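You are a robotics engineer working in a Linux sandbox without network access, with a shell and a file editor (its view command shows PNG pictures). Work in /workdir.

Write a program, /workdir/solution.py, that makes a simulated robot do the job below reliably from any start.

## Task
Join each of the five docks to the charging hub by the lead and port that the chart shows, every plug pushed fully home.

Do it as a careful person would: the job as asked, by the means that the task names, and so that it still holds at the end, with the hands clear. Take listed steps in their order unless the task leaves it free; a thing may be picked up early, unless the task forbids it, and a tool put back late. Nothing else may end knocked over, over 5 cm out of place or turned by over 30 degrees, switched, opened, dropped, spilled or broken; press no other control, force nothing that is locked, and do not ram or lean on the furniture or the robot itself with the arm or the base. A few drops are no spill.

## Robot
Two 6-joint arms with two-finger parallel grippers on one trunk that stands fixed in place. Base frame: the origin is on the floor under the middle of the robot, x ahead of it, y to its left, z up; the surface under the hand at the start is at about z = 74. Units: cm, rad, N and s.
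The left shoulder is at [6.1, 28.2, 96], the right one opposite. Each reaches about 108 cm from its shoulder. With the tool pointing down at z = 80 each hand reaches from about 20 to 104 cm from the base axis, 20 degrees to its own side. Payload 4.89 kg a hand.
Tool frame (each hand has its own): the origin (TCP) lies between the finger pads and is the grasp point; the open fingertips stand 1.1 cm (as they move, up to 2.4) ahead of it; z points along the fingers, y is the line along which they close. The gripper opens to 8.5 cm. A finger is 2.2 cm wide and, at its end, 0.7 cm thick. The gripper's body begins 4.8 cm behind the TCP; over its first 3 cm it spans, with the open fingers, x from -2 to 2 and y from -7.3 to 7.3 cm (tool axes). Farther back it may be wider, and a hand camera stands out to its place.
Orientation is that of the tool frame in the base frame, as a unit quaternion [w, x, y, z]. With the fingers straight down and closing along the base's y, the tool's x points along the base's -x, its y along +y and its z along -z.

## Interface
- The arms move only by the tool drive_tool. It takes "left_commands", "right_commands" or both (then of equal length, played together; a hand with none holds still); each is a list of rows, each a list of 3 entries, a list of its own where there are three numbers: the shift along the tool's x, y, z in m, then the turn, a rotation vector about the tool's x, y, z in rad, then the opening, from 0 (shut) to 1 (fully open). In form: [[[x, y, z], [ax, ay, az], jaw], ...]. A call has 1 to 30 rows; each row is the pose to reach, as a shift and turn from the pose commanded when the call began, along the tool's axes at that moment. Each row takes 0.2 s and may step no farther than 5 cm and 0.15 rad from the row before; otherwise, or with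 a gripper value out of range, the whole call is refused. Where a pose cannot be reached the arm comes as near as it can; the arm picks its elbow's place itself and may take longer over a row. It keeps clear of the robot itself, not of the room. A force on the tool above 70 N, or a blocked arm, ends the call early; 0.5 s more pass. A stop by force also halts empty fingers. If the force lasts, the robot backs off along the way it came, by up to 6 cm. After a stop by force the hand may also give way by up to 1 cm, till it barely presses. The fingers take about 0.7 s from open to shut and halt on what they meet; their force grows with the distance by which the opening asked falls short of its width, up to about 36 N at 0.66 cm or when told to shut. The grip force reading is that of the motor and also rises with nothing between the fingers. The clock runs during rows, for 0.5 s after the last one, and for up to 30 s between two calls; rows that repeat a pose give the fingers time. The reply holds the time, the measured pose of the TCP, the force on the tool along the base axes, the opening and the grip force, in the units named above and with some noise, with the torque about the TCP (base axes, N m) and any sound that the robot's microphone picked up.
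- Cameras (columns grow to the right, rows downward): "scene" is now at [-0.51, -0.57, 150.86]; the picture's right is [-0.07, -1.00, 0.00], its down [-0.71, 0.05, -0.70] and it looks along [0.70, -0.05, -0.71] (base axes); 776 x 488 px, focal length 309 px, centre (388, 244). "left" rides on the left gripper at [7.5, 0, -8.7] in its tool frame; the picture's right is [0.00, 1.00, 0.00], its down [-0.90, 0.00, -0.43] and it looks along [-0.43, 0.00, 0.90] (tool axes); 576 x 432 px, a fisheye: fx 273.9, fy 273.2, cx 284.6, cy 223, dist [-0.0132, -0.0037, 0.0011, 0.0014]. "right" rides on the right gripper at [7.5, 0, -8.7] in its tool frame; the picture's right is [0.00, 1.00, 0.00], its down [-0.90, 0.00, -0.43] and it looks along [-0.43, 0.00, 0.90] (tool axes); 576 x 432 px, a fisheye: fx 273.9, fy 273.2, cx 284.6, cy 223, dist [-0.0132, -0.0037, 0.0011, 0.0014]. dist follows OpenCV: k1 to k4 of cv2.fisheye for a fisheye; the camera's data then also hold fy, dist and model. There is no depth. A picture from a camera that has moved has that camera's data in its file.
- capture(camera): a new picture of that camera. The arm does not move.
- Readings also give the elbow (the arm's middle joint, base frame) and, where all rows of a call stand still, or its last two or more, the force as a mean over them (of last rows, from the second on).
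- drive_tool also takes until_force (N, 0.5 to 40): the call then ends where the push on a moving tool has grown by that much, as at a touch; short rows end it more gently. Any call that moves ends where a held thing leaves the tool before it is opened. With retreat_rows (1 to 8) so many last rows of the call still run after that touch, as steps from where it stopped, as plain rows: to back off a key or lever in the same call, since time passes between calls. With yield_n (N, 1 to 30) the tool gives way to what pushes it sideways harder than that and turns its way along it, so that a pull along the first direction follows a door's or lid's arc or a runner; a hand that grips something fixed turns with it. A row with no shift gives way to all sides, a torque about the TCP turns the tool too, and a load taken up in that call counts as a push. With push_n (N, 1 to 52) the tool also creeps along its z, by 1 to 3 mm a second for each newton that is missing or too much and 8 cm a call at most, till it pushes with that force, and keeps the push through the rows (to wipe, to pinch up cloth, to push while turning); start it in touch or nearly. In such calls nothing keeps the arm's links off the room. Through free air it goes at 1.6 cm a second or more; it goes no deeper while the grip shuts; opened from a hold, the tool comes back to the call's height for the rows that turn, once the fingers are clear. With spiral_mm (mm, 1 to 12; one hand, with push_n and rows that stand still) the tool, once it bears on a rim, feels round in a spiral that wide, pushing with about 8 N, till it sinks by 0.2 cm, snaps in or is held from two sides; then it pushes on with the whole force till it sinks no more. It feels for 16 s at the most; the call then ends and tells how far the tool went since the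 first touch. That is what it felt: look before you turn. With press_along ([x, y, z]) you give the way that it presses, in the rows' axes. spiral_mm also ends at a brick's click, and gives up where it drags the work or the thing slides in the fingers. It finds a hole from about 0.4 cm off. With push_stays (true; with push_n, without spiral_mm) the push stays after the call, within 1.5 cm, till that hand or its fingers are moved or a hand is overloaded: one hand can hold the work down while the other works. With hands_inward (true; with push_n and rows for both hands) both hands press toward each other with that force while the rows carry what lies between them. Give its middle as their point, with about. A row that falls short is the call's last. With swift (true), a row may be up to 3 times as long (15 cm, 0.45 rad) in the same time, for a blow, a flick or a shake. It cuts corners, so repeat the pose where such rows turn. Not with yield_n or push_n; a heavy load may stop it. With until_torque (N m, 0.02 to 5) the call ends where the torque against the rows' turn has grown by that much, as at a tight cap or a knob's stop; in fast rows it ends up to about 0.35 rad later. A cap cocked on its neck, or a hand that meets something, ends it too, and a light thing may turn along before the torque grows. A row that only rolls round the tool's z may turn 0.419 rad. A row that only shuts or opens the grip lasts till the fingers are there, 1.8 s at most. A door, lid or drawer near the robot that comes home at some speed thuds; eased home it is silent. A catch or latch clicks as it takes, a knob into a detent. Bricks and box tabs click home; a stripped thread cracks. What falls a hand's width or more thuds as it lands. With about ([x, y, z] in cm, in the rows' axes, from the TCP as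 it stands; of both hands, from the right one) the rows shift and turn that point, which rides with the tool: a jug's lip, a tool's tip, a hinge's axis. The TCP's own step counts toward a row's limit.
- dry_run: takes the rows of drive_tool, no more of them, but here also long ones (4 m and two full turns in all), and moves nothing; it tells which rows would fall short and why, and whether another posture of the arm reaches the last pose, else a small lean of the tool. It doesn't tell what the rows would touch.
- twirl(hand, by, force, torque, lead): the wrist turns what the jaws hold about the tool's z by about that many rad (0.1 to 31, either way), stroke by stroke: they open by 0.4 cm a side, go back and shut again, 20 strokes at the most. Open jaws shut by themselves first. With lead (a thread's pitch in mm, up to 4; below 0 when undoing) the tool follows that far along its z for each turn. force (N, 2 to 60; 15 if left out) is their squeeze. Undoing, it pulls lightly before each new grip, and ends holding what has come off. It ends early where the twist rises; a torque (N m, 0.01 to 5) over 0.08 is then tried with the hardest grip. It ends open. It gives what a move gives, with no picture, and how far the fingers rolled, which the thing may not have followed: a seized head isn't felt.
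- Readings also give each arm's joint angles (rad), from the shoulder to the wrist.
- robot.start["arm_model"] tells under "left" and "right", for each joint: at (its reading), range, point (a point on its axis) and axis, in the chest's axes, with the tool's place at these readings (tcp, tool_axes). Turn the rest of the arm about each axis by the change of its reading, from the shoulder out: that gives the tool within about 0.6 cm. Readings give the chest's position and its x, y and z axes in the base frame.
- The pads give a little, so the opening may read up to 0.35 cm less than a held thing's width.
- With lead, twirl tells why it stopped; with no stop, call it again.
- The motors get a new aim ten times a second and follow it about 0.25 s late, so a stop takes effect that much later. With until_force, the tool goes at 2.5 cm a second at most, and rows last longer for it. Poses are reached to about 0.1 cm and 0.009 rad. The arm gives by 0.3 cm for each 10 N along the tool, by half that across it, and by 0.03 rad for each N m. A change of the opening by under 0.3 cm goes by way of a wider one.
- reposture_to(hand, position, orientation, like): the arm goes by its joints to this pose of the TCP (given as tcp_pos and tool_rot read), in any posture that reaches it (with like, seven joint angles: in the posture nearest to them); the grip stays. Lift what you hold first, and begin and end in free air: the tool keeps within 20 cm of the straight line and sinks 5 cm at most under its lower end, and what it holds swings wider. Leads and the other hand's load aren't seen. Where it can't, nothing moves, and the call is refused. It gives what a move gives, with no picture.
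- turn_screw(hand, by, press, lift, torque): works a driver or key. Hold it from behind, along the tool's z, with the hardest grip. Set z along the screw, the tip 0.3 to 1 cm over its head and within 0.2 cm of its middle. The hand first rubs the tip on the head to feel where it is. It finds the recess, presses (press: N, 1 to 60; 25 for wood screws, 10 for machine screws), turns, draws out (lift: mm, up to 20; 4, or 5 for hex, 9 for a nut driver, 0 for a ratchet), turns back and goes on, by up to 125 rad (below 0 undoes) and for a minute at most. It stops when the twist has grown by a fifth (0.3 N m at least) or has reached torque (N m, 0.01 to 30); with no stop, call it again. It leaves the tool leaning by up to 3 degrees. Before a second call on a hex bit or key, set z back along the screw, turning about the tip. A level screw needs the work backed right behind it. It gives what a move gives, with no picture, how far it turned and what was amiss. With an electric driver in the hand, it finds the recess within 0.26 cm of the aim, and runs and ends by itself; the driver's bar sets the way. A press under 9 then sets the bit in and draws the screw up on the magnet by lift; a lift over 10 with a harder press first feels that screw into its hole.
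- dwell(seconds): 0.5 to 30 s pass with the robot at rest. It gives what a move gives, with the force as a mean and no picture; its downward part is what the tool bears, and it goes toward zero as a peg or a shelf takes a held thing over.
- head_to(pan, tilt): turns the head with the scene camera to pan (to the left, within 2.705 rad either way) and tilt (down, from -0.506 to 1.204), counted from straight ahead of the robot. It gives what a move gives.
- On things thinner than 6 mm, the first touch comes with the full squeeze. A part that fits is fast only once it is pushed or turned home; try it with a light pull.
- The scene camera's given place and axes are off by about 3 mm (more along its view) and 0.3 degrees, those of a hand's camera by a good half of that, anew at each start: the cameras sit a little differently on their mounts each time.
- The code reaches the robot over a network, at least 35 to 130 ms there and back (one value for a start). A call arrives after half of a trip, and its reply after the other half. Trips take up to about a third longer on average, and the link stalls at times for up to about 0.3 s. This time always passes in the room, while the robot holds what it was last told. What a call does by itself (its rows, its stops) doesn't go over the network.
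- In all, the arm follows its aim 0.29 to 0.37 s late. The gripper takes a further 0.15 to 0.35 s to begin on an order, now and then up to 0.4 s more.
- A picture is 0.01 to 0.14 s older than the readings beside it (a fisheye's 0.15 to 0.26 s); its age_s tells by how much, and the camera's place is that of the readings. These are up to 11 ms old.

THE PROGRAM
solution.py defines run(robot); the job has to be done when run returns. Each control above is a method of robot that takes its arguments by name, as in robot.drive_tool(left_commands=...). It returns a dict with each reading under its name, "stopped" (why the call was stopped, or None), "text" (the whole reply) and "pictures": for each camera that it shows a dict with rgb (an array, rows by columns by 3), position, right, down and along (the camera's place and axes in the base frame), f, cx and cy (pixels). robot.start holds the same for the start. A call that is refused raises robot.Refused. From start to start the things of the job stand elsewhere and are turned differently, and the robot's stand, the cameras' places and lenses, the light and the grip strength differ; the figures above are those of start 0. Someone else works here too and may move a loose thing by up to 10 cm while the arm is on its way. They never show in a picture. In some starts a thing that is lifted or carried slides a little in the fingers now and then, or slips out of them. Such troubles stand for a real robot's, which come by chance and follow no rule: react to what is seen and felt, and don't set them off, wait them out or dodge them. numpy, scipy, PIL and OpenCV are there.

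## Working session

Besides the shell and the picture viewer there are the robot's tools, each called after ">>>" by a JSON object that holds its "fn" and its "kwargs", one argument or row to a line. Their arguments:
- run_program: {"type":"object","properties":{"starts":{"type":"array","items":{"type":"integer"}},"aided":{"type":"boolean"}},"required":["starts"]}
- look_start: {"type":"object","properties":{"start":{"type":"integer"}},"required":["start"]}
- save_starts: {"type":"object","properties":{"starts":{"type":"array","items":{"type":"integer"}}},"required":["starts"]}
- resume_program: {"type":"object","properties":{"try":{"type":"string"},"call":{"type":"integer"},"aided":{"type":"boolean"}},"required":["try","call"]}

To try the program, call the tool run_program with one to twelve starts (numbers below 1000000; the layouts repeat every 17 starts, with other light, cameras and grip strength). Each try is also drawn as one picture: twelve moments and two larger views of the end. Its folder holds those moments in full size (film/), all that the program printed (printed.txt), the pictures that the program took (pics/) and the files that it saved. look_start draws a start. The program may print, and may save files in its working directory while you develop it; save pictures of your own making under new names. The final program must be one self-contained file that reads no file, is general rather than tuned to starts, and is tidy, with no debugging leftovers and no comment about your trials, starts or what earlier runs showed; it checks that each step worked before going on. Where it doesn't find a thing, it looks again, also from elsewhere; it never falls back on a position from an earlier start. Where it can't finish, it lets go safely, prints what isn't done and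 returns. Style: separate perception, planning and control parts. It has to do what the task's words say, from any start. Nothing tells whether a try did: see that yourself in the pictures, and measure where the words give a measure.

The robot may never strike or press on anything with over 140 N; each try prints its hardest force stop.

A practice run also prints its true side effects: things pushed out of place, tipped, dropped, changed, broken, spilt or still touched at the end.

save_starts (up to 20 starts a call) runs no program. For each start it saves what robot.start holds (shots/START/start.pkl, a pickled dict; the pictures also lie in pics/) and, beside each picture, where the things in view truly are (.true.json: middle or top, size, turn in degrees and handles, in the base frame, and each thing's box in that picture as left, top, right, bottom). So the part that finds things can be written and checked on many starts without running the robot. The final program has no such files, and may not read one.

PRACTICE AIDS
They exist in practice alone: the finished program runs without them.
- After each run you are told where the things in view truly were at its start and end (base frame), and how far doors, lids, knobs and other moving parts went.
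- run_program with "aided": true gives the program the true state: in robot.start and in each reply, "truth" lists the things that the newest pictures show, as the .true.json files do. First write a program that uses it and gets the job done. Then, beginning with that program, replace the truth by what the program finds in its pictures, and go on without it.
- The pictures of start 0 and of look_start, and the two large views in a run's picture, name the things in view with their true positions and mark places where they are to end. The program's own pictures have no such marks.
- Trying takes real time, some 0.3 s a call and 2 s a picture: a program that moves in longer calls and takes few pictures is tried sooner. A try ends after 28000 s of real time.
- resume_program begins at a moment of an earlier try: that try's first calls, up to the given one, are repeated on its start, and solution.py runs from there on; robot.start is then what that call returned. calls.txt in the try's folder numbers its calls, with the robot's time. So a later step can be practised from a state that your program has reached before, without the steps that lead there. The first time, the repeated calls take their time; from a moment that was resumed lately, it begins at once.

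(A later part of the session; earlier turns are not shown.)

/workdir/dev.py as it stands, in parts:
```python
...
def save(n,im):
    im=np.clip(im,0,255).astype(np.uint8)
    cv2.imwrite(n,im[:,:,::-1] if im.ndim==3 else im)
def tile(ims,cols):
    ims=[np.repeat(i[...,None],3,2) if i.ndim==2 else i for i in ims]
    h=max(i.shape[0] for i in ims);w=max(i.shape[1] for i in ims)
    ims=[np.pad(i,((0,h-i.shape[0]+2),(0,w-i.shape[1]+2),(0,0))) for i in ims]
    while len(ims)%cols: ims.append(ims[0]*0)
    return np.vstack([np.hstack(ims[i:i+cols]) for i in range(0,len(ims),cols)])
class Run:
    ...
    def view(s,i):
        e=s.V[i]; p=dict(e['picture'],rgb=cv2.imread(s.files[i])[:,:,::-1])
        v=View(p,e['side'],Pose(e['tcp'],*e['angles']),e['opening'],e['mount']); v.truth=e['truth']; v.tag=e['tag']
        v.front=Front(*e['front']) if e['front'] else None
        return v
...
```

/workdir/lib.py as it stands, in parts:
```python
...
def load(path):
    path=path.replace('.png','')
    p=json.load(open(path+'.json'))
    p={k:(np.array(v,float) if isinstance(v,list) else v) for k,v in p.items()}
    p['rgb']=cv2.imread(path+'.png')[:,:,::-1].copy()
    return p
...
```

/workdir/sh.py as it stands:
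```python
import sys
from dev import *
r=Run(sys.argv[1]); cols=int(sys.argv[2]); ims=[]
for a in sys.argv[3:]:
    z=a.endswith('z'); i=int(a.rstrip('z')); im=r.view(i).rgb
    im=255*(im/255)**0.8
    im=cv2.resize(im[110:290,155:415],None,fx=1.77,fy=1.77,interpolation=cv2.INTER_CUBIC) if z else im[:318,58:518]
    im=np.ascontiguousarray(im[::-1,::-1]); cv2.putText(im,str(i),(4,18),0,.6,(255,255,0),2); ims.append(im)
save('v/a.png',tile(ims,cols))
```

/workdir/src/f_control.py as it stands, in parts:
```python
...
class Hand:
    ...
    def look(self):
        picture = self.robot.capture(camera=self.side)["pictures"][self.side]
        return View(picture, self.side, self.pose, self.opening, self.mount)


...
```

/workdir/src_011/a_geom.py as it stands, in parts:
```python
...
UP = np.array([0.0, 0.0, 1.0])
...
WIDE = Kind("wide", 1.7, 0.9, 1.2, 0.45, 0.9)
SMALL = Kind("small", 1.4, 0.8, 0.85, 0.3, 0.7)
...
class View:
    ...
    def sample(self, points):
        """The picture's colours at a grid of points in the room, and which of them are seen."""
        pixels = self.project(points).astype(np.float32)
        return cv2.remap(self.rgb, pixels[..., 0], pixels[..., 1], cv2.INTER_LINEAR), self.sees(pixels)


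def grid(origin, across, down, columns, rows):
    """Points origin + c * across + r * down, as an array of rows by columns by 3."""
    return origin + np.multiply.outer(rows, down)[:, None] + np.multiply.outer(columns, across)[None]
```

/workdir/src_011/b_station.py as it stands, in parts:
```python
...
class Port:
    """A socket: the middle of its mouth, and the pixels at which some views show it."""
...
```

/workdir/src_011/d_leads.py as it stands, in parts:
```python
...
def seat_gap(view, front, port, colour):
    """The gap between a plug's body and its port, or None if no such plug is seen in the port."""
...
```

View /workdir/runs/013_start9/film.png

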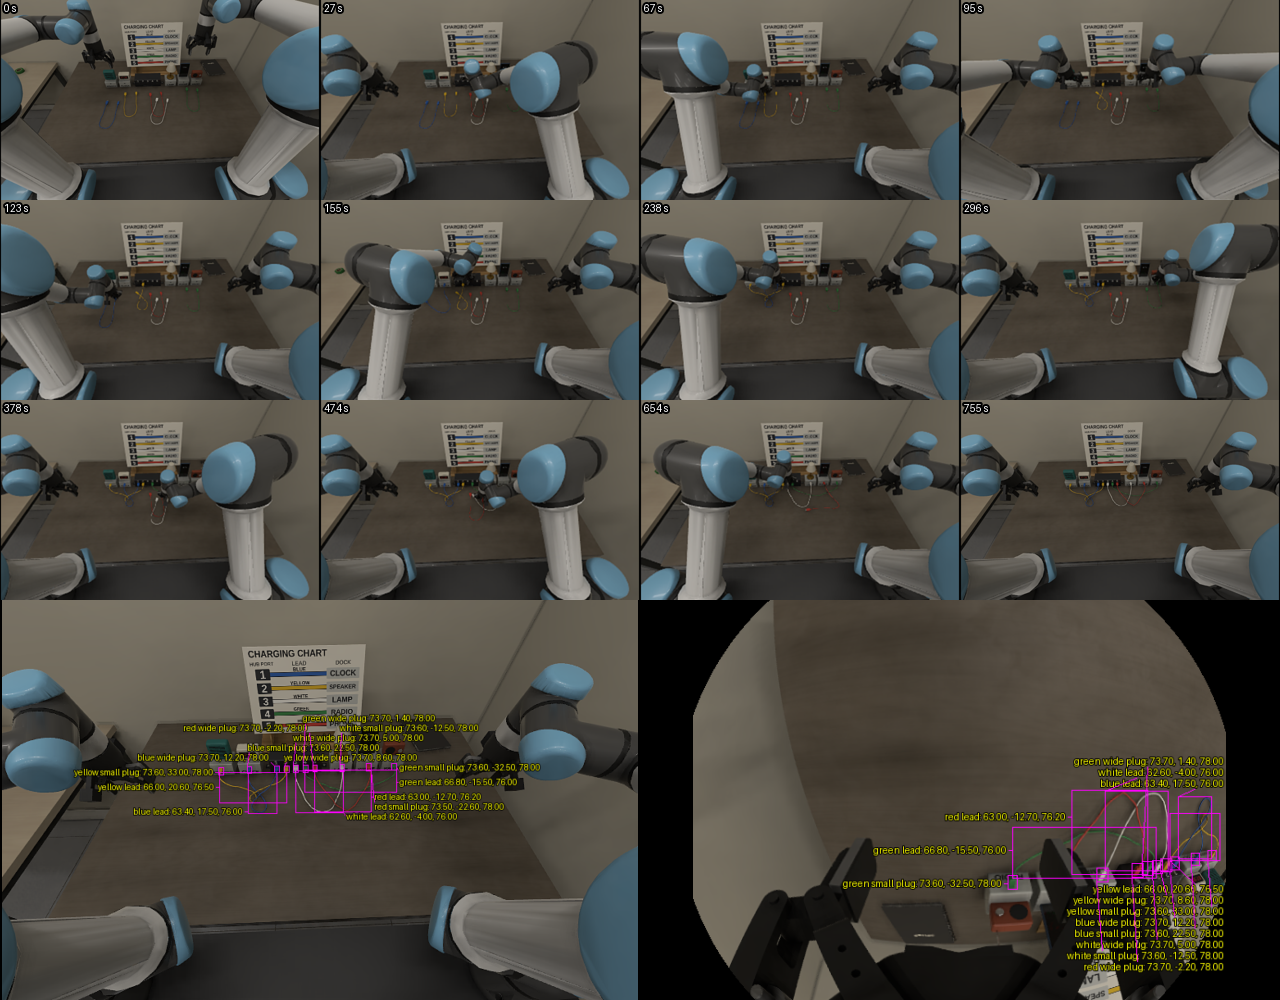

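```bash
cd /workdir && awk '/^ *#305 /{f=1} /^ *#349 /{f=0} f' runs/013_start9/log.txt | cut -c1-220; python3 sh.py 013_start9 3 87z 129z 128z 90 95 96
```

```text
   #305 look87 right 
   < seat_gap 0.05
  < is_home True
 > withdraw [right]
  #306 t502.1 r n1 Pose([ 69.01 -22.49  89.05] [-0.   0.3  0. ]) F [ 0.3  0.7 -0.7] w 2.22  
 #308 look88 left 
 #309 look89 right 
 SURVEY ww(66,1,0.6 m0.04 c3.75) rw(66,3,0.7 m0.06 c2.64)
 > handle [left Plug(red wide [66.25  3.09 74.45] y0.67 p0.00 r0.00 m0.06) .]
  > inspect [left Plug(red wide [66.25  3.09 74.45] y0.67 p0.00 r0.00 m0.06)]
   #313 look90 left 
   #315 look91 left 
   #317 look92 left 
  < inspect [Plug(red wide [66.3   3.13 74.45] y0.68 p0.00 r0.00 m0.05) .]
    TRUE ([66.3, 3.2, 74.4], 0.68)
  < trapped_length 0.00
  < plan_drag Drag(Grasp(Pose([ 54.57 -14.75  76.48] [-1.29  0.04  0.  ]) o1.30) -> Pose([ 54.96 -28.66  76.66] [-1.87  0.04  0.  ]) c35.9)
  > draw_out [left Plug(red wide [66.3   3.13 74.45] y0.68 p0.00 r0.00 m0.05) Drag(Grasp(Pose([ 54.57 -14.75  76.48] [-1.29  0.04  0.  ]) o1.30) -> Pose([ 54.96 -28.66  76.66] [-1.87  0.04  0.  ]) c35.9)]
   > shut_on [left Grasp(Pose([ 54.57 -14.75  76.48] [-1.29  0.04  0.  ]) o1.30) Plug(red wide [66.3   3.13 74.45] y0.68 p0.00 r0.00 m0.05)]
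    #319 t523.6 l n4 Pose([ 54.6  -14.68  77.84] [-1.3   0.04  0.  ]) F [0.  0.3 0. ] w 1.23 [4] 
    #320 t524.8 l n2 Pose([ 54.59 -14.8   77.38] [-1.29  0.04  0.  ]) F [-1.  -0.7 -0.1] w 1.23 [4] 
    #321 t526.2 l n3 Pose([ 54.59 -14.7   76.72] [-1.29  0.04  0.  ]) F [-0.8 -0.3  1.6] w 1.28 [4] stopped in row 3 (left hand): FORCE
    !! shut_on Snag('the fingers did not get down beside the red lead')
   !! draw_out Snag('the fingers did not get down beside the red lead')
  !! handle Snag('the fingers did not get down beside the red lead')
 > withdraw [left]
  #322 t529.9 l n4 Pose([ 54.56 -14.71  84.01] [-1.29  0.04  0.  ]) F [ 0.   0.8 -0.8] w 1.25 [8] 
  #323 t533.0 l n12 Pose([ 51.6  -14.66  88.89] [ 0.   0.3 -0. ]) F [ 0.   0.  -0.8] w 1.25  
 #325 look93 left 
 #326 look94 right 
 SURVEY ww(66,1,0.6 m0.04 c3.84) rw(66,3,0.7 m0.06 c2.40)
 > handle [left Plug(red wide [66.28  3.1  74.45] y0.67 p0.00 r0.00 m0.06) .]
  > inspect [left Plug(red wide [66.28  3.1  74.45] y0.67 p0.00 r0.00 m0.06)]
   #330 look95 left 
   #332 look96 left 
   #334 look97 left 
  < inspect [Plug(red wide [66.3   3.14 74.45] y0.68 p0.00 r0.00 m0.05) .]
    TRUE ([66.3, 3.2, 74.4], 0.68)
  < trapped_length 0.00
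  < plan_drag Drag(Grasp(Pose([ 54.23 -13.28  76.48] [-1.43  0.04  0.  ]) o1.30) -> Pose([ 52.8  -27.11  76.66] [-1.95  0.04  0.  ]) c39.5)
  > draw_out [left Plug(red wide [66.3   3.14 74.45] y0.68 p0.00 r0.00 m0.05) Drag(Grasp(Pose([ 54.23 -13.28  76.48] [-1.43  0.04  0.  ]) o1.30) -> Pose([ 52.8  -27.11  76.66] [-1.95  0.04  0.  ]) c39.5)]
   > shut_on [left Grasp(Pose([ 54.23 -13.28  76.48] [-1.43  0.04  0.  ]) o1.30) Plug(red wide [66.3   3.14 74.45] y0.68 p0.00 r0.00 m0.05)]
    #336 t555.7 l n4 Pose([ 54.26 -13.28  77.76] [-1.42  0.04  0.  ]) F [ 0.5 -0.2 -0.3] w 1.3 [4] 
    #337 t556.9 l n2 Pose([ 54.26 -13.3   77.37] [-1.43  0.04 -0.01]) F [-0.9 -0.3  0.5] w 1.3 [4] 
    #338 t558.2 l n3 Pose([ 54.25 -13.29  76.49] [-1.42  0.04  0.  ]) F [0.  0.2 0.6] w 1.3 [4] 
    #339 t560.4 l n5 Pose([ 54.25 -13.3   76.5 ] [-1.42  0.03  0.  ]) F [ 0.3 -0.2  0.3] w 0.29  
   #340 t561.5 l n1 Pose([ 54.25 -13.31  77.3 ] [-1.42  0.03  0.  ]) F [ 0.2  0.5 -0.5] w 0.29 [4] 
   #341 t567.8 l n10 Pose([ 52.95 -26.29  77.54] [-1.92  0.04  0.01]) F [3.1 0.1 0.2] w 0.29 [4] stopped in row 10 (left hand): FORCE
   #342 t568.9 l n2 Pose([ 52.95 -26.24  76.73] [-1.92  0.05  0.01]) F [4.7 0.7 0.2] w 0.29 [3] 
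   #343 t571.1 l n3 Pose([ 52.9  -26.25  76.72] [-1.92  0.04  0.01]) F [1.3 0.2 0.3] w 1.29  
 > withdraw [left]
  #344 t574.8 l n4 Pose([ 52.81 -26.38  83.88] [-1.92  0.04  0.01]) F [0.7 1.5 0.3] w 1.29 [8] 
  #345 t578.8 l n16 Pose([ 49.91 -26.32  89.09] [-0.   0.3  0. ]) F [ 0.   0.4 -0.5] w 1.29  
 #347 look98 left 
 #348 look99 right 
 SURVEY ww(66,-0,0.9 m0.05 c2.04) rw(56,-9,1.5 m0.07 c3.72)
 > handle [left Plug(white wide [65.82 -0.26 74.45] y0.89 p0.00 r0.00 m0.05) .]
  > inspect [left Plug(white wide [65.82 -0.26 74.45] y0.89 p0.00 r0.00 m0.05)]
   #352 look100 left 
   #354 look101 left 
   #356 look102 left 
  < inspect [Plug(white wide [65.78 -0.26 74.45] y0.90 p0.00 r0.00 m0.03) .]
    TRUE ([65.8, -0.2, 74.4], 0.89)
  < trapped_length 0.00
  < plan_drag Drag(Grasp(Pose([63.37 -3.18 76.48] [0.86 0.04 0.  ]) o1.30) -> Pose([57.33 -2.34 76.66] [0.11 0.04 0.  ]) c3.6)
  > draw_out [left Plug(white wide [65.78 -0.26 74.45] y0.90 p0.00 r0.00 m0.03) Drag(Grasp(Pose([63.37 -3.18 76.48] [0.86 0.04 0.  ]) o1.30) -> Pose([57.33 -2.34 76.66] [0.11 0.04 0.  ]) c3.6)]
   > shut_on [left Grasp(Pose([63.37 -3.18 76.48] [0.86 0.04 0.  ]) o1.30) Plug(white wide [65.78 -0.26 74.45] y0.90 p0.00 r0.00 m0.03)]
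    #358 t601.5 l n4 Pose([63.33 -3.15 77.76] [ 0.85  0.03 -0.  ]) F [ 0.7  0.  -0.3] w 1.32 [4] 
    #359 t602.6 l n2 Pose([63.37 -3.17 77.38] [0.86 0.04 0.  ]) F [ 0.9 -0.8 -0.6] w 1.32 [4] 
    #360 t604.0 l n3 Pose([63.43 -3.25 76.48] [ 0.86  0.05 -0.  ]) F [-0.5  0.4 -0.3] w 1.32 [4] 
    #361 t606.1 l n5 Pose([63.43 -3.24 76.48] [ 0.86  0.04 -0.01]) F [-0.1 -0.1 -0.2] w 0.2  
   #362 t607.2 l n1 Pose([63.46 -3.24 77.29] [ 0.86  0.04 -0.01]) F [-0.3  0.2 -0.2] w 0.2 [4] 
   #363 t610.5 l n6 Pose([57.31 -2.32 77.48] [0.11 0.04 0.  ]) F [0.3 0.1 0. ] w 0.2 [4] 
   #364 t611.6 l n2 Pose([57.24 -2.3  76.67] [0.11 0.04 0.  ]) F [-0.2 -0.2 -0.4] w 0.2 [3] 
   #365 t613.4 l n3 Pose([57.23 -2.3  76.67] [0.11 0.04 0.  ]) F [ 0.1 -0.2 -0.1] w 1.23  
 > withdraw [left]
  #366 t617.0 l n4 Pose([57.28 -2.37 83.95] [0.11 0.04 0.  ]) F [ 0.7  0.2 -0.5] w 1.23 [8] 
  #367 t618.4 l n3 Pose([54.28 -2.33 89.09] [0.   0.3  0.01]) F [-0.1  0.8  0.5] w 1.23  
 #369 look103 left 
 #370 look104 right 
 SURVEY ww(61,-1,0.4 m0.03 c0.15) rw(52,-9,1.8 m0.06 c2.93)
 > handle [left Plug(white wide [61.5  -0.75 74.45] y0.39 p0.00 r0.00 m0.03) .]
  > inspect [left Plug(white wide [61.5  -0.75 74.45] y0.39 p0.00 r0.00 m0.03)]
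   #374 look105 left 
   #376 look106 left 
   #378 look107 left 
  < inspect [Plug(white wide [61.5  -0.74 74.45] y0.40 p0.00 r0.00 m0.03) .]
    TRUE ([61.5, -0.7, 74.4], 0.4)
  < plugging_grasp Grasp(Pose([60.66 -1.09 76.76] [0.4 0.3 0. ]) o2.80)
  < trapped_length 0.00
  < plan_drag Drag(Grasp(Pose([58.02 -2.25 76.48] [0.47 0.04 0.  ]) o1.30) -> Pose([53.92 -2.13 76.66] [0.13 0.04 0.  ]) c3.0)
  > take [left Plug(white wide [61.5  -0.74 74.45] y0.40 p0.00 r0.00 m0.03) Grasp(Pose([60.66 -1.09 76.76] [0.4 0.3 0. ]) o2.80)]
   #382 look108 left 
   > shut_on [left Grasp(Pose([60.66 -1.09 76.76] [0.4 0.3 0. ]) o2.80) Plug(white wide [61.5  -0.74 74.45] y0.40 p0.00 r0.00 m0.03)]
    #383 t639.7 l n4 Pose([60.61 -1.03 78.11] [ 0.4  0.3 -0. ]) F [ 0.   0.1 -0.8] w 2.84 [4] 
    #384 t640.9 l n2 Pose([60.7  -1.12 77.64] [ 0.4   0.29 -0.  ]) F [-0.6 -0.2 -0.3] w 2.84 [4] 
    #385 t642.2 l n3 Pose([60.73 -1.12 76.75] [0.4 0.3 0. ]) F [ 0.  -0.2  0.4] w 2.84 [4] 
    #386 t643.4 l n2 Pose([60.61 -1.1  76.75] [0.41 0.3  0.  ]) F [-0.2 -0.3 -0.4] w 2.84 [4] 
    #387 t645.5 l n5 Pose([60.61 -1.1  76.75] [0.41 0.3  0.  ]) F [0.  0.1 0.4] w 1.72  
  < take Hold(white wide [-0.22 -0.    2.48] l0.304)
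  #388 look109 left TRUE white wide plug [61.5, -0.7, 74.5] tilt 90 local [-0.26  0.01  2.44]
  > bring [left Hold(white wide [-0.22 -0.    2.48] l0.304) Port[74.94  4.97 77.98]]
   #389 t648.7 l n3 Pose([60.63 -1.12 82.44] [0.41 0.3  0.  ]) F [ 0.5  0.2 -0.1] w 1.72 [5] 
   #390 t653.9 l n6 Pose([69.76  4.95 82.48] [0.  0.3 0. ]) F [-0.8  0.7 -0.2] w 1.69 [5] 
   #391 t655.6 l n2 Pose([70.86  4.97 80.32] [-0.01  0.31 -0.01]) F [ 0.   0.3 -0.3] w 1.69 [5] 
  #392 look110 left TRUE white wide plug [71.8, 5.0, 78.0] tilt 90 local [-0.2   0.06  2.49]
  > insert [left Hold(white wide [-0.22 -0.    2.48] l0.304) Port[74.94  4.97 77.98]]
   #393 t657.0 l n3 Pose([71.36  4.97 80.3 ] [0.   0.31 0.  ]) F [-0.3  0.4  0. ] w 1.69 [8] 
   #394 t658.2 l n2 Pose([71.46  4.97 80.3 ] [0.   0.31 0.  ]) F [ 0.5 -0.1 -1.2] w 1.69 [8] 
   #395 t661.9 l n13 Pose([72.74  4.99 80.31] [-0.01  0.3   0.  ]) F [-1.8 -0.7  2.5] w 1.69 [18] heard: snap stopped in row 13 (left hand): FORCE
   #396 t663.8 l n8 Pose([72.75  4.97 80.31] [-0.01  0.3   0.01]) F [-1.1 -0.6  2.5] w 1.69 [20.20] stopped in row 6 (left hand): FORCE
  > let_go [left]
   #397 t666.0 l n5 Pose([72.84  4.97 80.22] [-0.01  0.3   0.01]) F [-0.4 -0.1  0.5] w 2.59  
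   #398 t667.8 l n3 Pose([72.15  4.94 82.79] [-0.    0.3   0.01]) F [ 0.  -1.1 -0.2] w 2.59 [6] 
  > is_home [left [white wide]]
   #400 look111 left 
   < seat_gap -0.00
  < is_home True
 > withdraw [left]
  #401 t670.8 l n1 Pose([69.07  5.01 89.08] [ 0.   0.3 -0. ]) F [ 0.  -1.  -0.1] w 2.59  
 #403 look112 left 
 #404 look113 right 
 SURVEY rw(52,-9,1.7 m0.08 c1.76)
 > handle [right Plug(red wide [52.01 -8.96 74.45] y1.73 p0.00 r0.00 m0.08) .]
  > inspect [right Plug(red wide [52.01 -8.96 74.45] y1.73 p0.00 r0.00 m0.08)]
   #408 look114 right 
   #410 look115 right 
   #412 look116 right 
  < inspect [Plug(red wide [51.99 -8.94 74.45] y1.73 p0.00 r0.00 m0.05) .]
    TRUE ([52.0, -8.9, 74.4], 1.73)
  < plugging_grasp Grasp(Pose([52.13 -9.83 76.76] [1.73 0.3  0.  ]) o2.80)
  < trapped_length 0.00
  < plan_drag Drag(Grasp(Pose([ 52.57 -12.49  76.48] [-1.4   0.04  0.  ]) o1.30) -> Pose([ 51.28 -16.18  76.66] [-1.73  0.04  0.  ]) c5.8)
  > take [right Plug(red wide [51.99 -8.94 74.45] y1.73 p0.00 r0.00 m0.05) Grasp(Pose([52.13 -9.83 76.76] [1.73 0.3  0.  ]) o2.80)]
   #416 look117 right 
   > shut_on [right Grasp(Pose([52.13 -9.83 76.76] [1.73 0.3  0.  ]) o2.80) Plug(red wide [51.99 -8.94 74.45] y1.73 p0.00 r0.00 m0.05)]
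    #417 t693.1 r n4 Pose([52.11 -9.86 78.08] [1.74 0.3  0.  ]) F [-1.  -0.6 -0.4] w 2.74 [4] 
    #418 t694.2 r n2 Pose([52.11 -9.87 77.65] [1.73 0.3  0.  ]) F [-0.2  0.6 -0.1] w 2.74 [4] 
    #419 t695.6 r n3 Pose([52.14 -9.79 76.77] [ 1.74  0.31 -0.01]) F [ 0.8 -0.1 -0.5] w 2.74 [4] 
    #420 t697.8 r n5 Pose([52.14 -9.78 76.76] [ 1.74  0.31 -0.01]) F [-0.  0. -0.] w 1.73  
  < take Hold(red wide [-0.12  0.    2.46] l0.306)
  #421 look118 right TRUE red wide plug [52.0, -8.9, 74.5] tilt 90 local [-0.17  0.01  2.42]
  > bring [right Hold(red wide [-0.12  0.    2.46] l0.306) Port[74.94 -2.22 77.98]]
   #422 t700.9 r n3 Pose([52.2  -9.69 82.46] [ 1.74  0.31 -0.01]) F [-0.2 -0.6 -0.2] w 1.73 [5] 
   #423 t709.4 r n13 Pose([69.82 -2.28 82.5 ] [ 0.   0.3 -0. ]) F [0.3 0.  0.2] w 1.73 [5] 
   #424 t711.1 r n2 Pose([70.94 -2.24 80.31] [ 0.   0.3 -0. ]) F [-1.1  0.4  0. ] w 1.73 [5] 
  #425 look119 right TRUE red wide plug [71.8, -2.2, 78.0] tilt 90 local [-0.13  0.04  2.46]
  > insert [right Hold(red wide [-0.12  0.    2.46] l0.306) Port[74.94 -2.22 77.98]]
   #426 t712.6 r n3 Pose([71.46 -2.2  80.22] [-0.    0.31 -0.  ]) F [ 1.6 -0.2 -0.4] w 1.73 [8] 
   #427 t713.9 r n2 Pose([71.56 -2.22 80.34] [0.   0.31 0.01]) F [-0.2 -0.6  0. ] w 1.68 [8] 
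   #428 t717.5 r n13 Pose([72.85 -2.21 80.32] [0.  0.3 0. ]) F [-1.9  0.7 -0.1] w 1.68 [18] heard: snap stopped in row 13 (right hand): FORCE
   #429 t719.4 r n8 Pose([72.86 -2.2  80.32] [ 0.    0.29 -0.  ]) F [-2.8 -0.1  0.1] w 1.68 [20.10] stopped in row 6 (right hand): FORCE
  > let_go [right]
   #430 t721.5 r n5 Pose([72.95 -2.2  80.28] [0.   0.3  0.01]) F [-0.5  0.3 -0.1] w 2.62  
   #431 t723.3 r n3 Pose([72.3  -2.21 82.76] [0.   0.3  0.01]) F [ 0.2 -0.7 -0.1] w 2.62 [6] 
  > is_home [right [red wide]]
   #433 look120 right 
   < seat_gap 0.05
  < is_home True
 > withdraw [right]
  #434 t726.4 r n1 Pose([68.89 -2.21 89.  ] [ 0.01  0.3  -0.  ]) F [-0.1 -0.1 -0.4] w 2.62  
 > check_all []
  > is_home [left [yellow small]]
   #436 look121 left 
   < seat_gap 0.10
  < is_home True
  > is_home [left [blue small]]
   #438 look122 left 
   < seat_gap 0.05
  < is_home True
  > is_home [left [blue wide]]
   #440 look123 left 
   < seat_gap 0.05
  < is_home True
  > is_home [left [yellow wide]]
   #442 look124 left 
   < seat_gap 0.05
  < is_home True
  > is_home [left [white wide]]
   #444 look125 left 
   < seat_gap -0.00
  < is_home True
  > is_home [left [green wide]]
   #446 look126 left 
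   < seat_gap 0.05
  < is_home True
  > is_home [right [red wide]]
   #448 look127 right 
   < seat_gap 0.05
  < is_home True
  > is_home [right [white small]]
   #450 look128 right 
   < seat_gap 0.10
  < is_home True
  > is_home [right [red small]]
   #452 look129 right 
   < seat_gap 0.15
  < is_home True
  > is_home [right [green small]]
   #454 look130 right 
   < seat_gap 0.05
  < is_home True
> finish []
```

View /workdir/v/a.png

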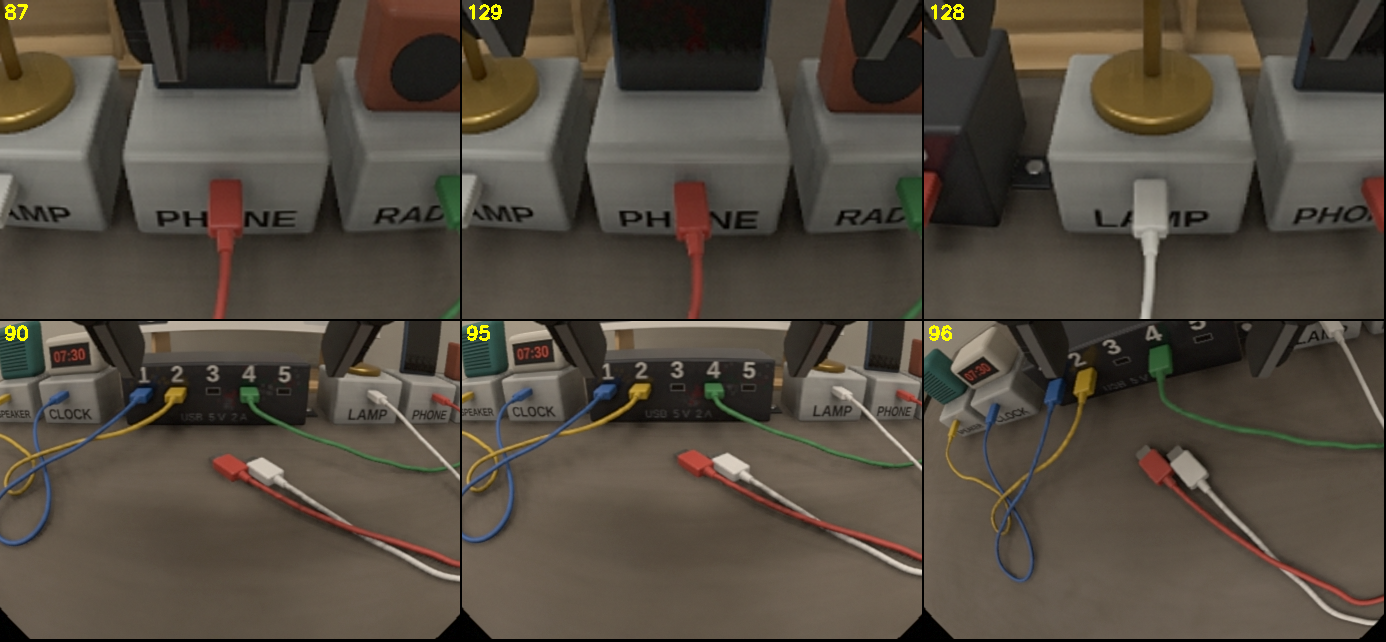

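```bash
cd /workdir && cat t6.py; ls runs
```

```text
from dev import *
import sys,re
def gap2(view, front, port, colour):
    kind = port.kind
    across, out = np.arange(-1.5, 1.51, 0.05), np.arange(-0.35, 2.0, 0.05)
    top = grid(port.point + kind.height / 2 * UP, front.rightward, -front.inward, across, out)
    rgb, seen = view.sample(top)
    return rgb
ims=[]
for d in sys.argv[1:]:
    r=Run(d); key=None; res=[]
    for l in open(r.d+'/log.txt'):
        m=re.search(r'> (check_seat|secure) \[\w+ \[(\w+) (\w+)',l)
        if m: key=m.group(2),m.group(3)
        m=re.search(r'look(\d+)',l)
        if m and r.V[int(m.group(1))]['tag'] in('check_seat','secure'):
            v=r.view(int(m.group(1))); port=Port(WIDE if key[1]=='wide' else SMALL,r.log['wiring'][key])
            g=seat_gap(v,v.front,port,key[0]); res.append(f"{key[0][0]}{key[1][0]}:{g if g is None else round(g,2)}")
            ims.append(cv2.resize(gap2(v,v.front,port,key[0]),None,fx=2,fy=2))
    print(d,' '.join(res))
save('v/a.png',tile(ims,11))
002_start1
003_start0
004_start0
005_start0
006_start0
006_start1
006_start10
006_start11
006_start2
006_start3
006_start4
006_start5
006_start6
006_start7
006_start8
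006_start9
007_start12
007_start13
007_start14
007_start15
007_start16
007_start18
007_start21
007_start23
007_start26
008_start0
009_start0
009_start1
009_start15
009_start4
010_start1
010_start15
010_start4
011_start15
011_start2
011_start5
011_start6
012_start2
012_start6
013_start0
013_start10
013_start3
013_start7
013_start8
013_start9
```

```bash
cd /workdir && cat > t6.py <<'E'
from dev import *
import sys,re,pickle,os
def cases(ds):
    for d in ds:
        r=Run(d); key=None
        for l in open(r.d+'/log.txt'):
            m=re.search(r'> (is_home) \[\w+ \[(\w+) (\w+)',l)
            if m: key=m.group(2),m.group(3)
            m=re.search(r'look(\d+)',l)
            if m and r.V[int(m.group(1))]['tag']=='is_home':
                i=int(m.group(1)); v=r.view(i); port=Port(WIDE if key[1]=='wide' else SMALL,r.log['wiring'][key])
                t=next((t for t in v.truth or [] if t['name']==f'{key[0]} {key[1]} plug'),None)
                yield d,i,key,v,port,t
def top(view,front,port):
    across, out = np.arange(-1.5, 1.51, 0.05), np.arange(-0.35, 4.5, 0.05)
    return view.sample(grid(port.point + port.kind.height / 2 * UP, front.rightward, -front.inward, across, out))[0]
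def skew(view, front, port):
    kind=port.kind
    across, out = np.arange(-1.6, 1.61, 0.02), np.arange(0.45, 2.4, 0.05)
    rgb,_=view.sample(grid(port.point + kind.height / 2 * UP, front.rightward, -front.inward, across, out))
    edges=np.linalg.norm(np.gradient(ndimage.gaussian_filter1d(np.log(rgb+10),2,axis=1),axis=1),axis=2)
    edges/=edges.max(axis=1,keepdims=True)+1e-6
    def fit(slope):
        cols=np.arange(len(across))+slope*(out-out.mean())[:,None]/0.02
        prof=ndimage.map_coordinates(edges,[np.broadcast_to(np.arange(len(out))[:,None],cols.shape),cols],order=1,mode='nearest').mean(axis=0)
        return sum(prof[np.abs(across-s*kind.width/2)<0.35].max() for s in(1,-1))
    return max(np.arange(-0.15,0.151,0.005),key=fit)
if __name__=='__main__':
    ims=[];res={}
    for d,i,key,v,port,t in cases(sys.argv[1:]):
        g=seat_gap(v,v.front,port,key[0]); s=np.degrees(skew(v,v.front,port))
        res.setdefault(key,[]).append((g if g is not None else np.nan,s))
        if abs(s)>2 or (t and abs(abs(t['yaw'])-90)>1): print(d,i,key,g,round(s,1),t and (t['yaw'],t['tilt'])); ims.append(cv2.resize(top(v,v.front,port),None,fx=2,fy=2))
    for k,a in res.items(): a=np.array(a); print(k,len(a),'gap',np.nanmin(a[:,0]).round(2),np.nanmax(a[:,0]).round(2),'skew',a[:,1].mean().round(1),a[:,1].std().round(1))
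    if ims: save('v/a.png',tile(ims,11))
E
python3 t6.py 010_start1 010_start4 011_start15 011_start2 011_start5 011_start6 013_start0 013_start3 013_start8 013_start9
```

```text
010_start1 125 ('red', 'small') 0.04999999999999993 2.3 (-90.0, 90)
010_start4 28 ('red', 'small') 0.09999999999999992 -2.6 (-90.0, 90)
010_start4 139 ('red', 'small') 0.04999999999999993 -2.6 (-90.0, 90)
011_start15 56 ('red', 'small') 0.09999999999999992 2.6 (-90.0, 90)
011_start15 124 ('red', 'small') 0.09999999999999992 3.2 (-90.0, 90)
011_start2 19 ('red', 'small') 0.04999999999999993 2.3 (-90.0, 90)
011_start2 78 ('green', 'small') 0.09999999999999992 -2.0 (-90.0, 90)
011_start2 119 ('red', 'small') 0.04999999999999993 -3.4 (-90.0, 90)
011_start5 33 ('red', 'small') 0.04999999999999993 2.9 (-90.0, 90)
011_start5 124 ('red', 'small') 0.04999999999999993 -2.9 (-90.0, 90)
011_start6 87 ('red', 'small') 0.04999999999999993 -2.6 (-90.0, 90)
011_start6 114 ('yellow', 'small') 0.1499999999999999 1.7 (-88.0, 90)
011_start6 122 ('red', 'small') -5.551115123125783e-17 2.0 (-90.0, 90)
013_start0 120 ('green', 'small') 0.09999999999999992 -2.0 (-90.0, 90)
013_start3 19 ('red', 'small') 0.09999999999999992 3.2 (-90.0, 90)
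013_start3 101 ('yellow', 'small') 0.09999999999999992 2.3 (-90.0, 90)
013_start3 109 ('red', 'small') 0.04999999999999993 3.2 (-90.0, 90)
013_start8 134 ('red', 'small') 0.04999999999999993 -2.3 (-90.0, 90)
013_start8 135 ('green', 'small') 0.04999999999999993 -2.0 (-90.0, 90)
013_start9 87 ('red', 'small') 0.04999999999999993 3.2 (-90.0, 89)
013_start9 129 ('red', 'small') 0.1499999999999999 6.3 (-85.0, 89)
('yellow', 'wide') 20 gap -0.0 0.1 skew -0.1 0.3
('blue', 'small') 20 gap 0.05 0.1 skew 0.4 0.6
('blue', 'wide') 20 gap -0.0 0.1 skew 0.0 0.4
('yellow', 'small') 20 gap 0.05 0.15 skew 0.2 0.8
('white', 'wide') 20 gap -0.05 0.05 skew -0.1 0.2
('white', 'small') 20 gap 0.05 0.2 skew -0.3 0.8
('green', 'small') 20 gap -0.0 0.1 skew -0.7 0.8
('green', 'wide') 20 gap -0.0 0.15 skew 0.2 0.5
('red', 'wide') 20 gap -0.0 0.1 skew 0.1 0.5
('red', 'small') 20 gap -0.0 0.15 skew 1.0 2.7
```

```bash
cd /workdir && cat > hist.py <<'E'
import pickle,sys,glob
for d in sys.argv[1:]:
  for r in sorted(glob.glob('/workdir/runs/'+d)):
    L=pickle.load(open(r+'/log.pkl','rb')); last={}; fx=round(L['front'][0]) if L['front'] else 0
    for i,v in enumerate(L['views']):
        for t in v['truth'] or []:
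            if 'plug' in t['name']:
                c=t['centre']; near=c[2]>77.5 and c[0]>fx-2.0
                odd=near and (abs(abs(t['yaw'])-90)>0.5 or abs(t['tilt']-90)>1.5 or c[0]<fx-(1.35 if 'wide' in t['name'] else 1.45))
                k=(tuple(c),t['yaw'],t['tilt']) if odd else 'ok' if near else 'loose'
                p=last.get(t['name'],'loose')
                if k!=p and (odd or p!='loose'): print(r.split('/')[-1],i,'#',v['n'],v['tag'],t['name'],k)
                last[t['name']]=k
E
python3 hist.py '010_start[14]' '011_*' '013_*'
sed -i 's/np.log(rgb+10),2,axis=1)/np.log(rgb+10) if colour=="white" else rgb-rgb.mean(axis=2,keepdims=True),2,axis=1)/; s/def skew(view, front, port)/def skew(view, front, port, colour)/; s/skew(v,v.front,port)/skew(v,v.front,port,key[0])/' t6.py;  python3 t6.py 010_start1 010_start4 011_start15 011_start2 011_start5 011_start6 013_start0 013_start3 013_start8 013_start9
```

```text
010_start1 72 # 261 work yellow small plug ((73.6, 23.0, 78.0), -89.0, 90)
010_start4 73 # 227 is_home green wide plug ((78.7, 6.5, 77.9), -90.0, 93)
010_start4 129 # 428 handle green wide plug ((78.7, 6.5, 77.9), -90.0, 92)
011_start2 55 # 191 is_home yellow small plug ((83.6, 28.0, 78.1), -89.0, 88)
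011_start6 37 # 121 is_home yellow small plug ((78.6, 43.0, 78.1), -89.0, 87)
011_start6 43 # 147 work yellow small plug ((78.6, 43.0, 78.1), -89.0, 88)
011_start6 50 # 170 handle yellow small plug ((78.6, 43.0, 78.0), -88.0, 89)
011_start6 69 # 245 is_home yellow small plug ((78.6, 43.0, 78.0), -88.0, 90)
011_start6 113 # 441 is_home green wide plug ((78.7, 11.4, 78.1), -90.0, 88)
013_start0 19 # 53 is_home blue small plug ((83.6, 22.5, 77.9), -90.0, 92)
013_start0 27 # 79 handle blue small plug ok
013_start3 82 # 295 is_home white wide plug ((83.7, 10.0, 78.0), -90.0, 88)
013_start3 100 # 362 is_home white wide plug ok
013_start9 98 # 347 work red small plug ((73.5, -22.6, 78.1), -85.0, 86)
013_start9 103 # 369 work red small plug ((73.5, -22.7, 78.1), -85.0, 87)
013_start9 119 # 425 handle red small plug ((73.5, -22.6, 78.1), -85.0, 88)
013_start9 120 # 433 is_home red small plug ((73.5, -22.6, 78.0), -85.0, 89)
011_start6 114 ('yellow', 'small') 0.1499999999999999 2.3 (-88.0, 90)
013_start9 129 ('red', 'small') 0.1499999999999999 4.6 (-85.0, 89)
('yellow', 'wide') 20 gap -0.0 0.1 skew 0.0 0.0
('blue', 'small') 20 gap 0.05 0.1 skew 0.1 0.4
('blue', 'wide') 20 gap -0.0 0.1 skew 0.0 0.0
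('yellow', 'small') 20 gap 0.05 0.15 skew 0.3 0.7
('white', 'wide') 20 gap -0.05 0.05 skew -0.1 0.2
('white', 'small') 20 gap 0.05 0.2 skew -0.3 0.8
('green', 'small') 20 gap -0.0 0.1 skew -0.1 0.3
('green', 'wide') 20 gap -0.0 0.15 skew 0.1 0.2
('red', 'wide') 20 gap -0.0 0.1 skew 0.0 0.0
('red', 'small') 20 gap -0.0 0.15 skew 0.2 1.0
```

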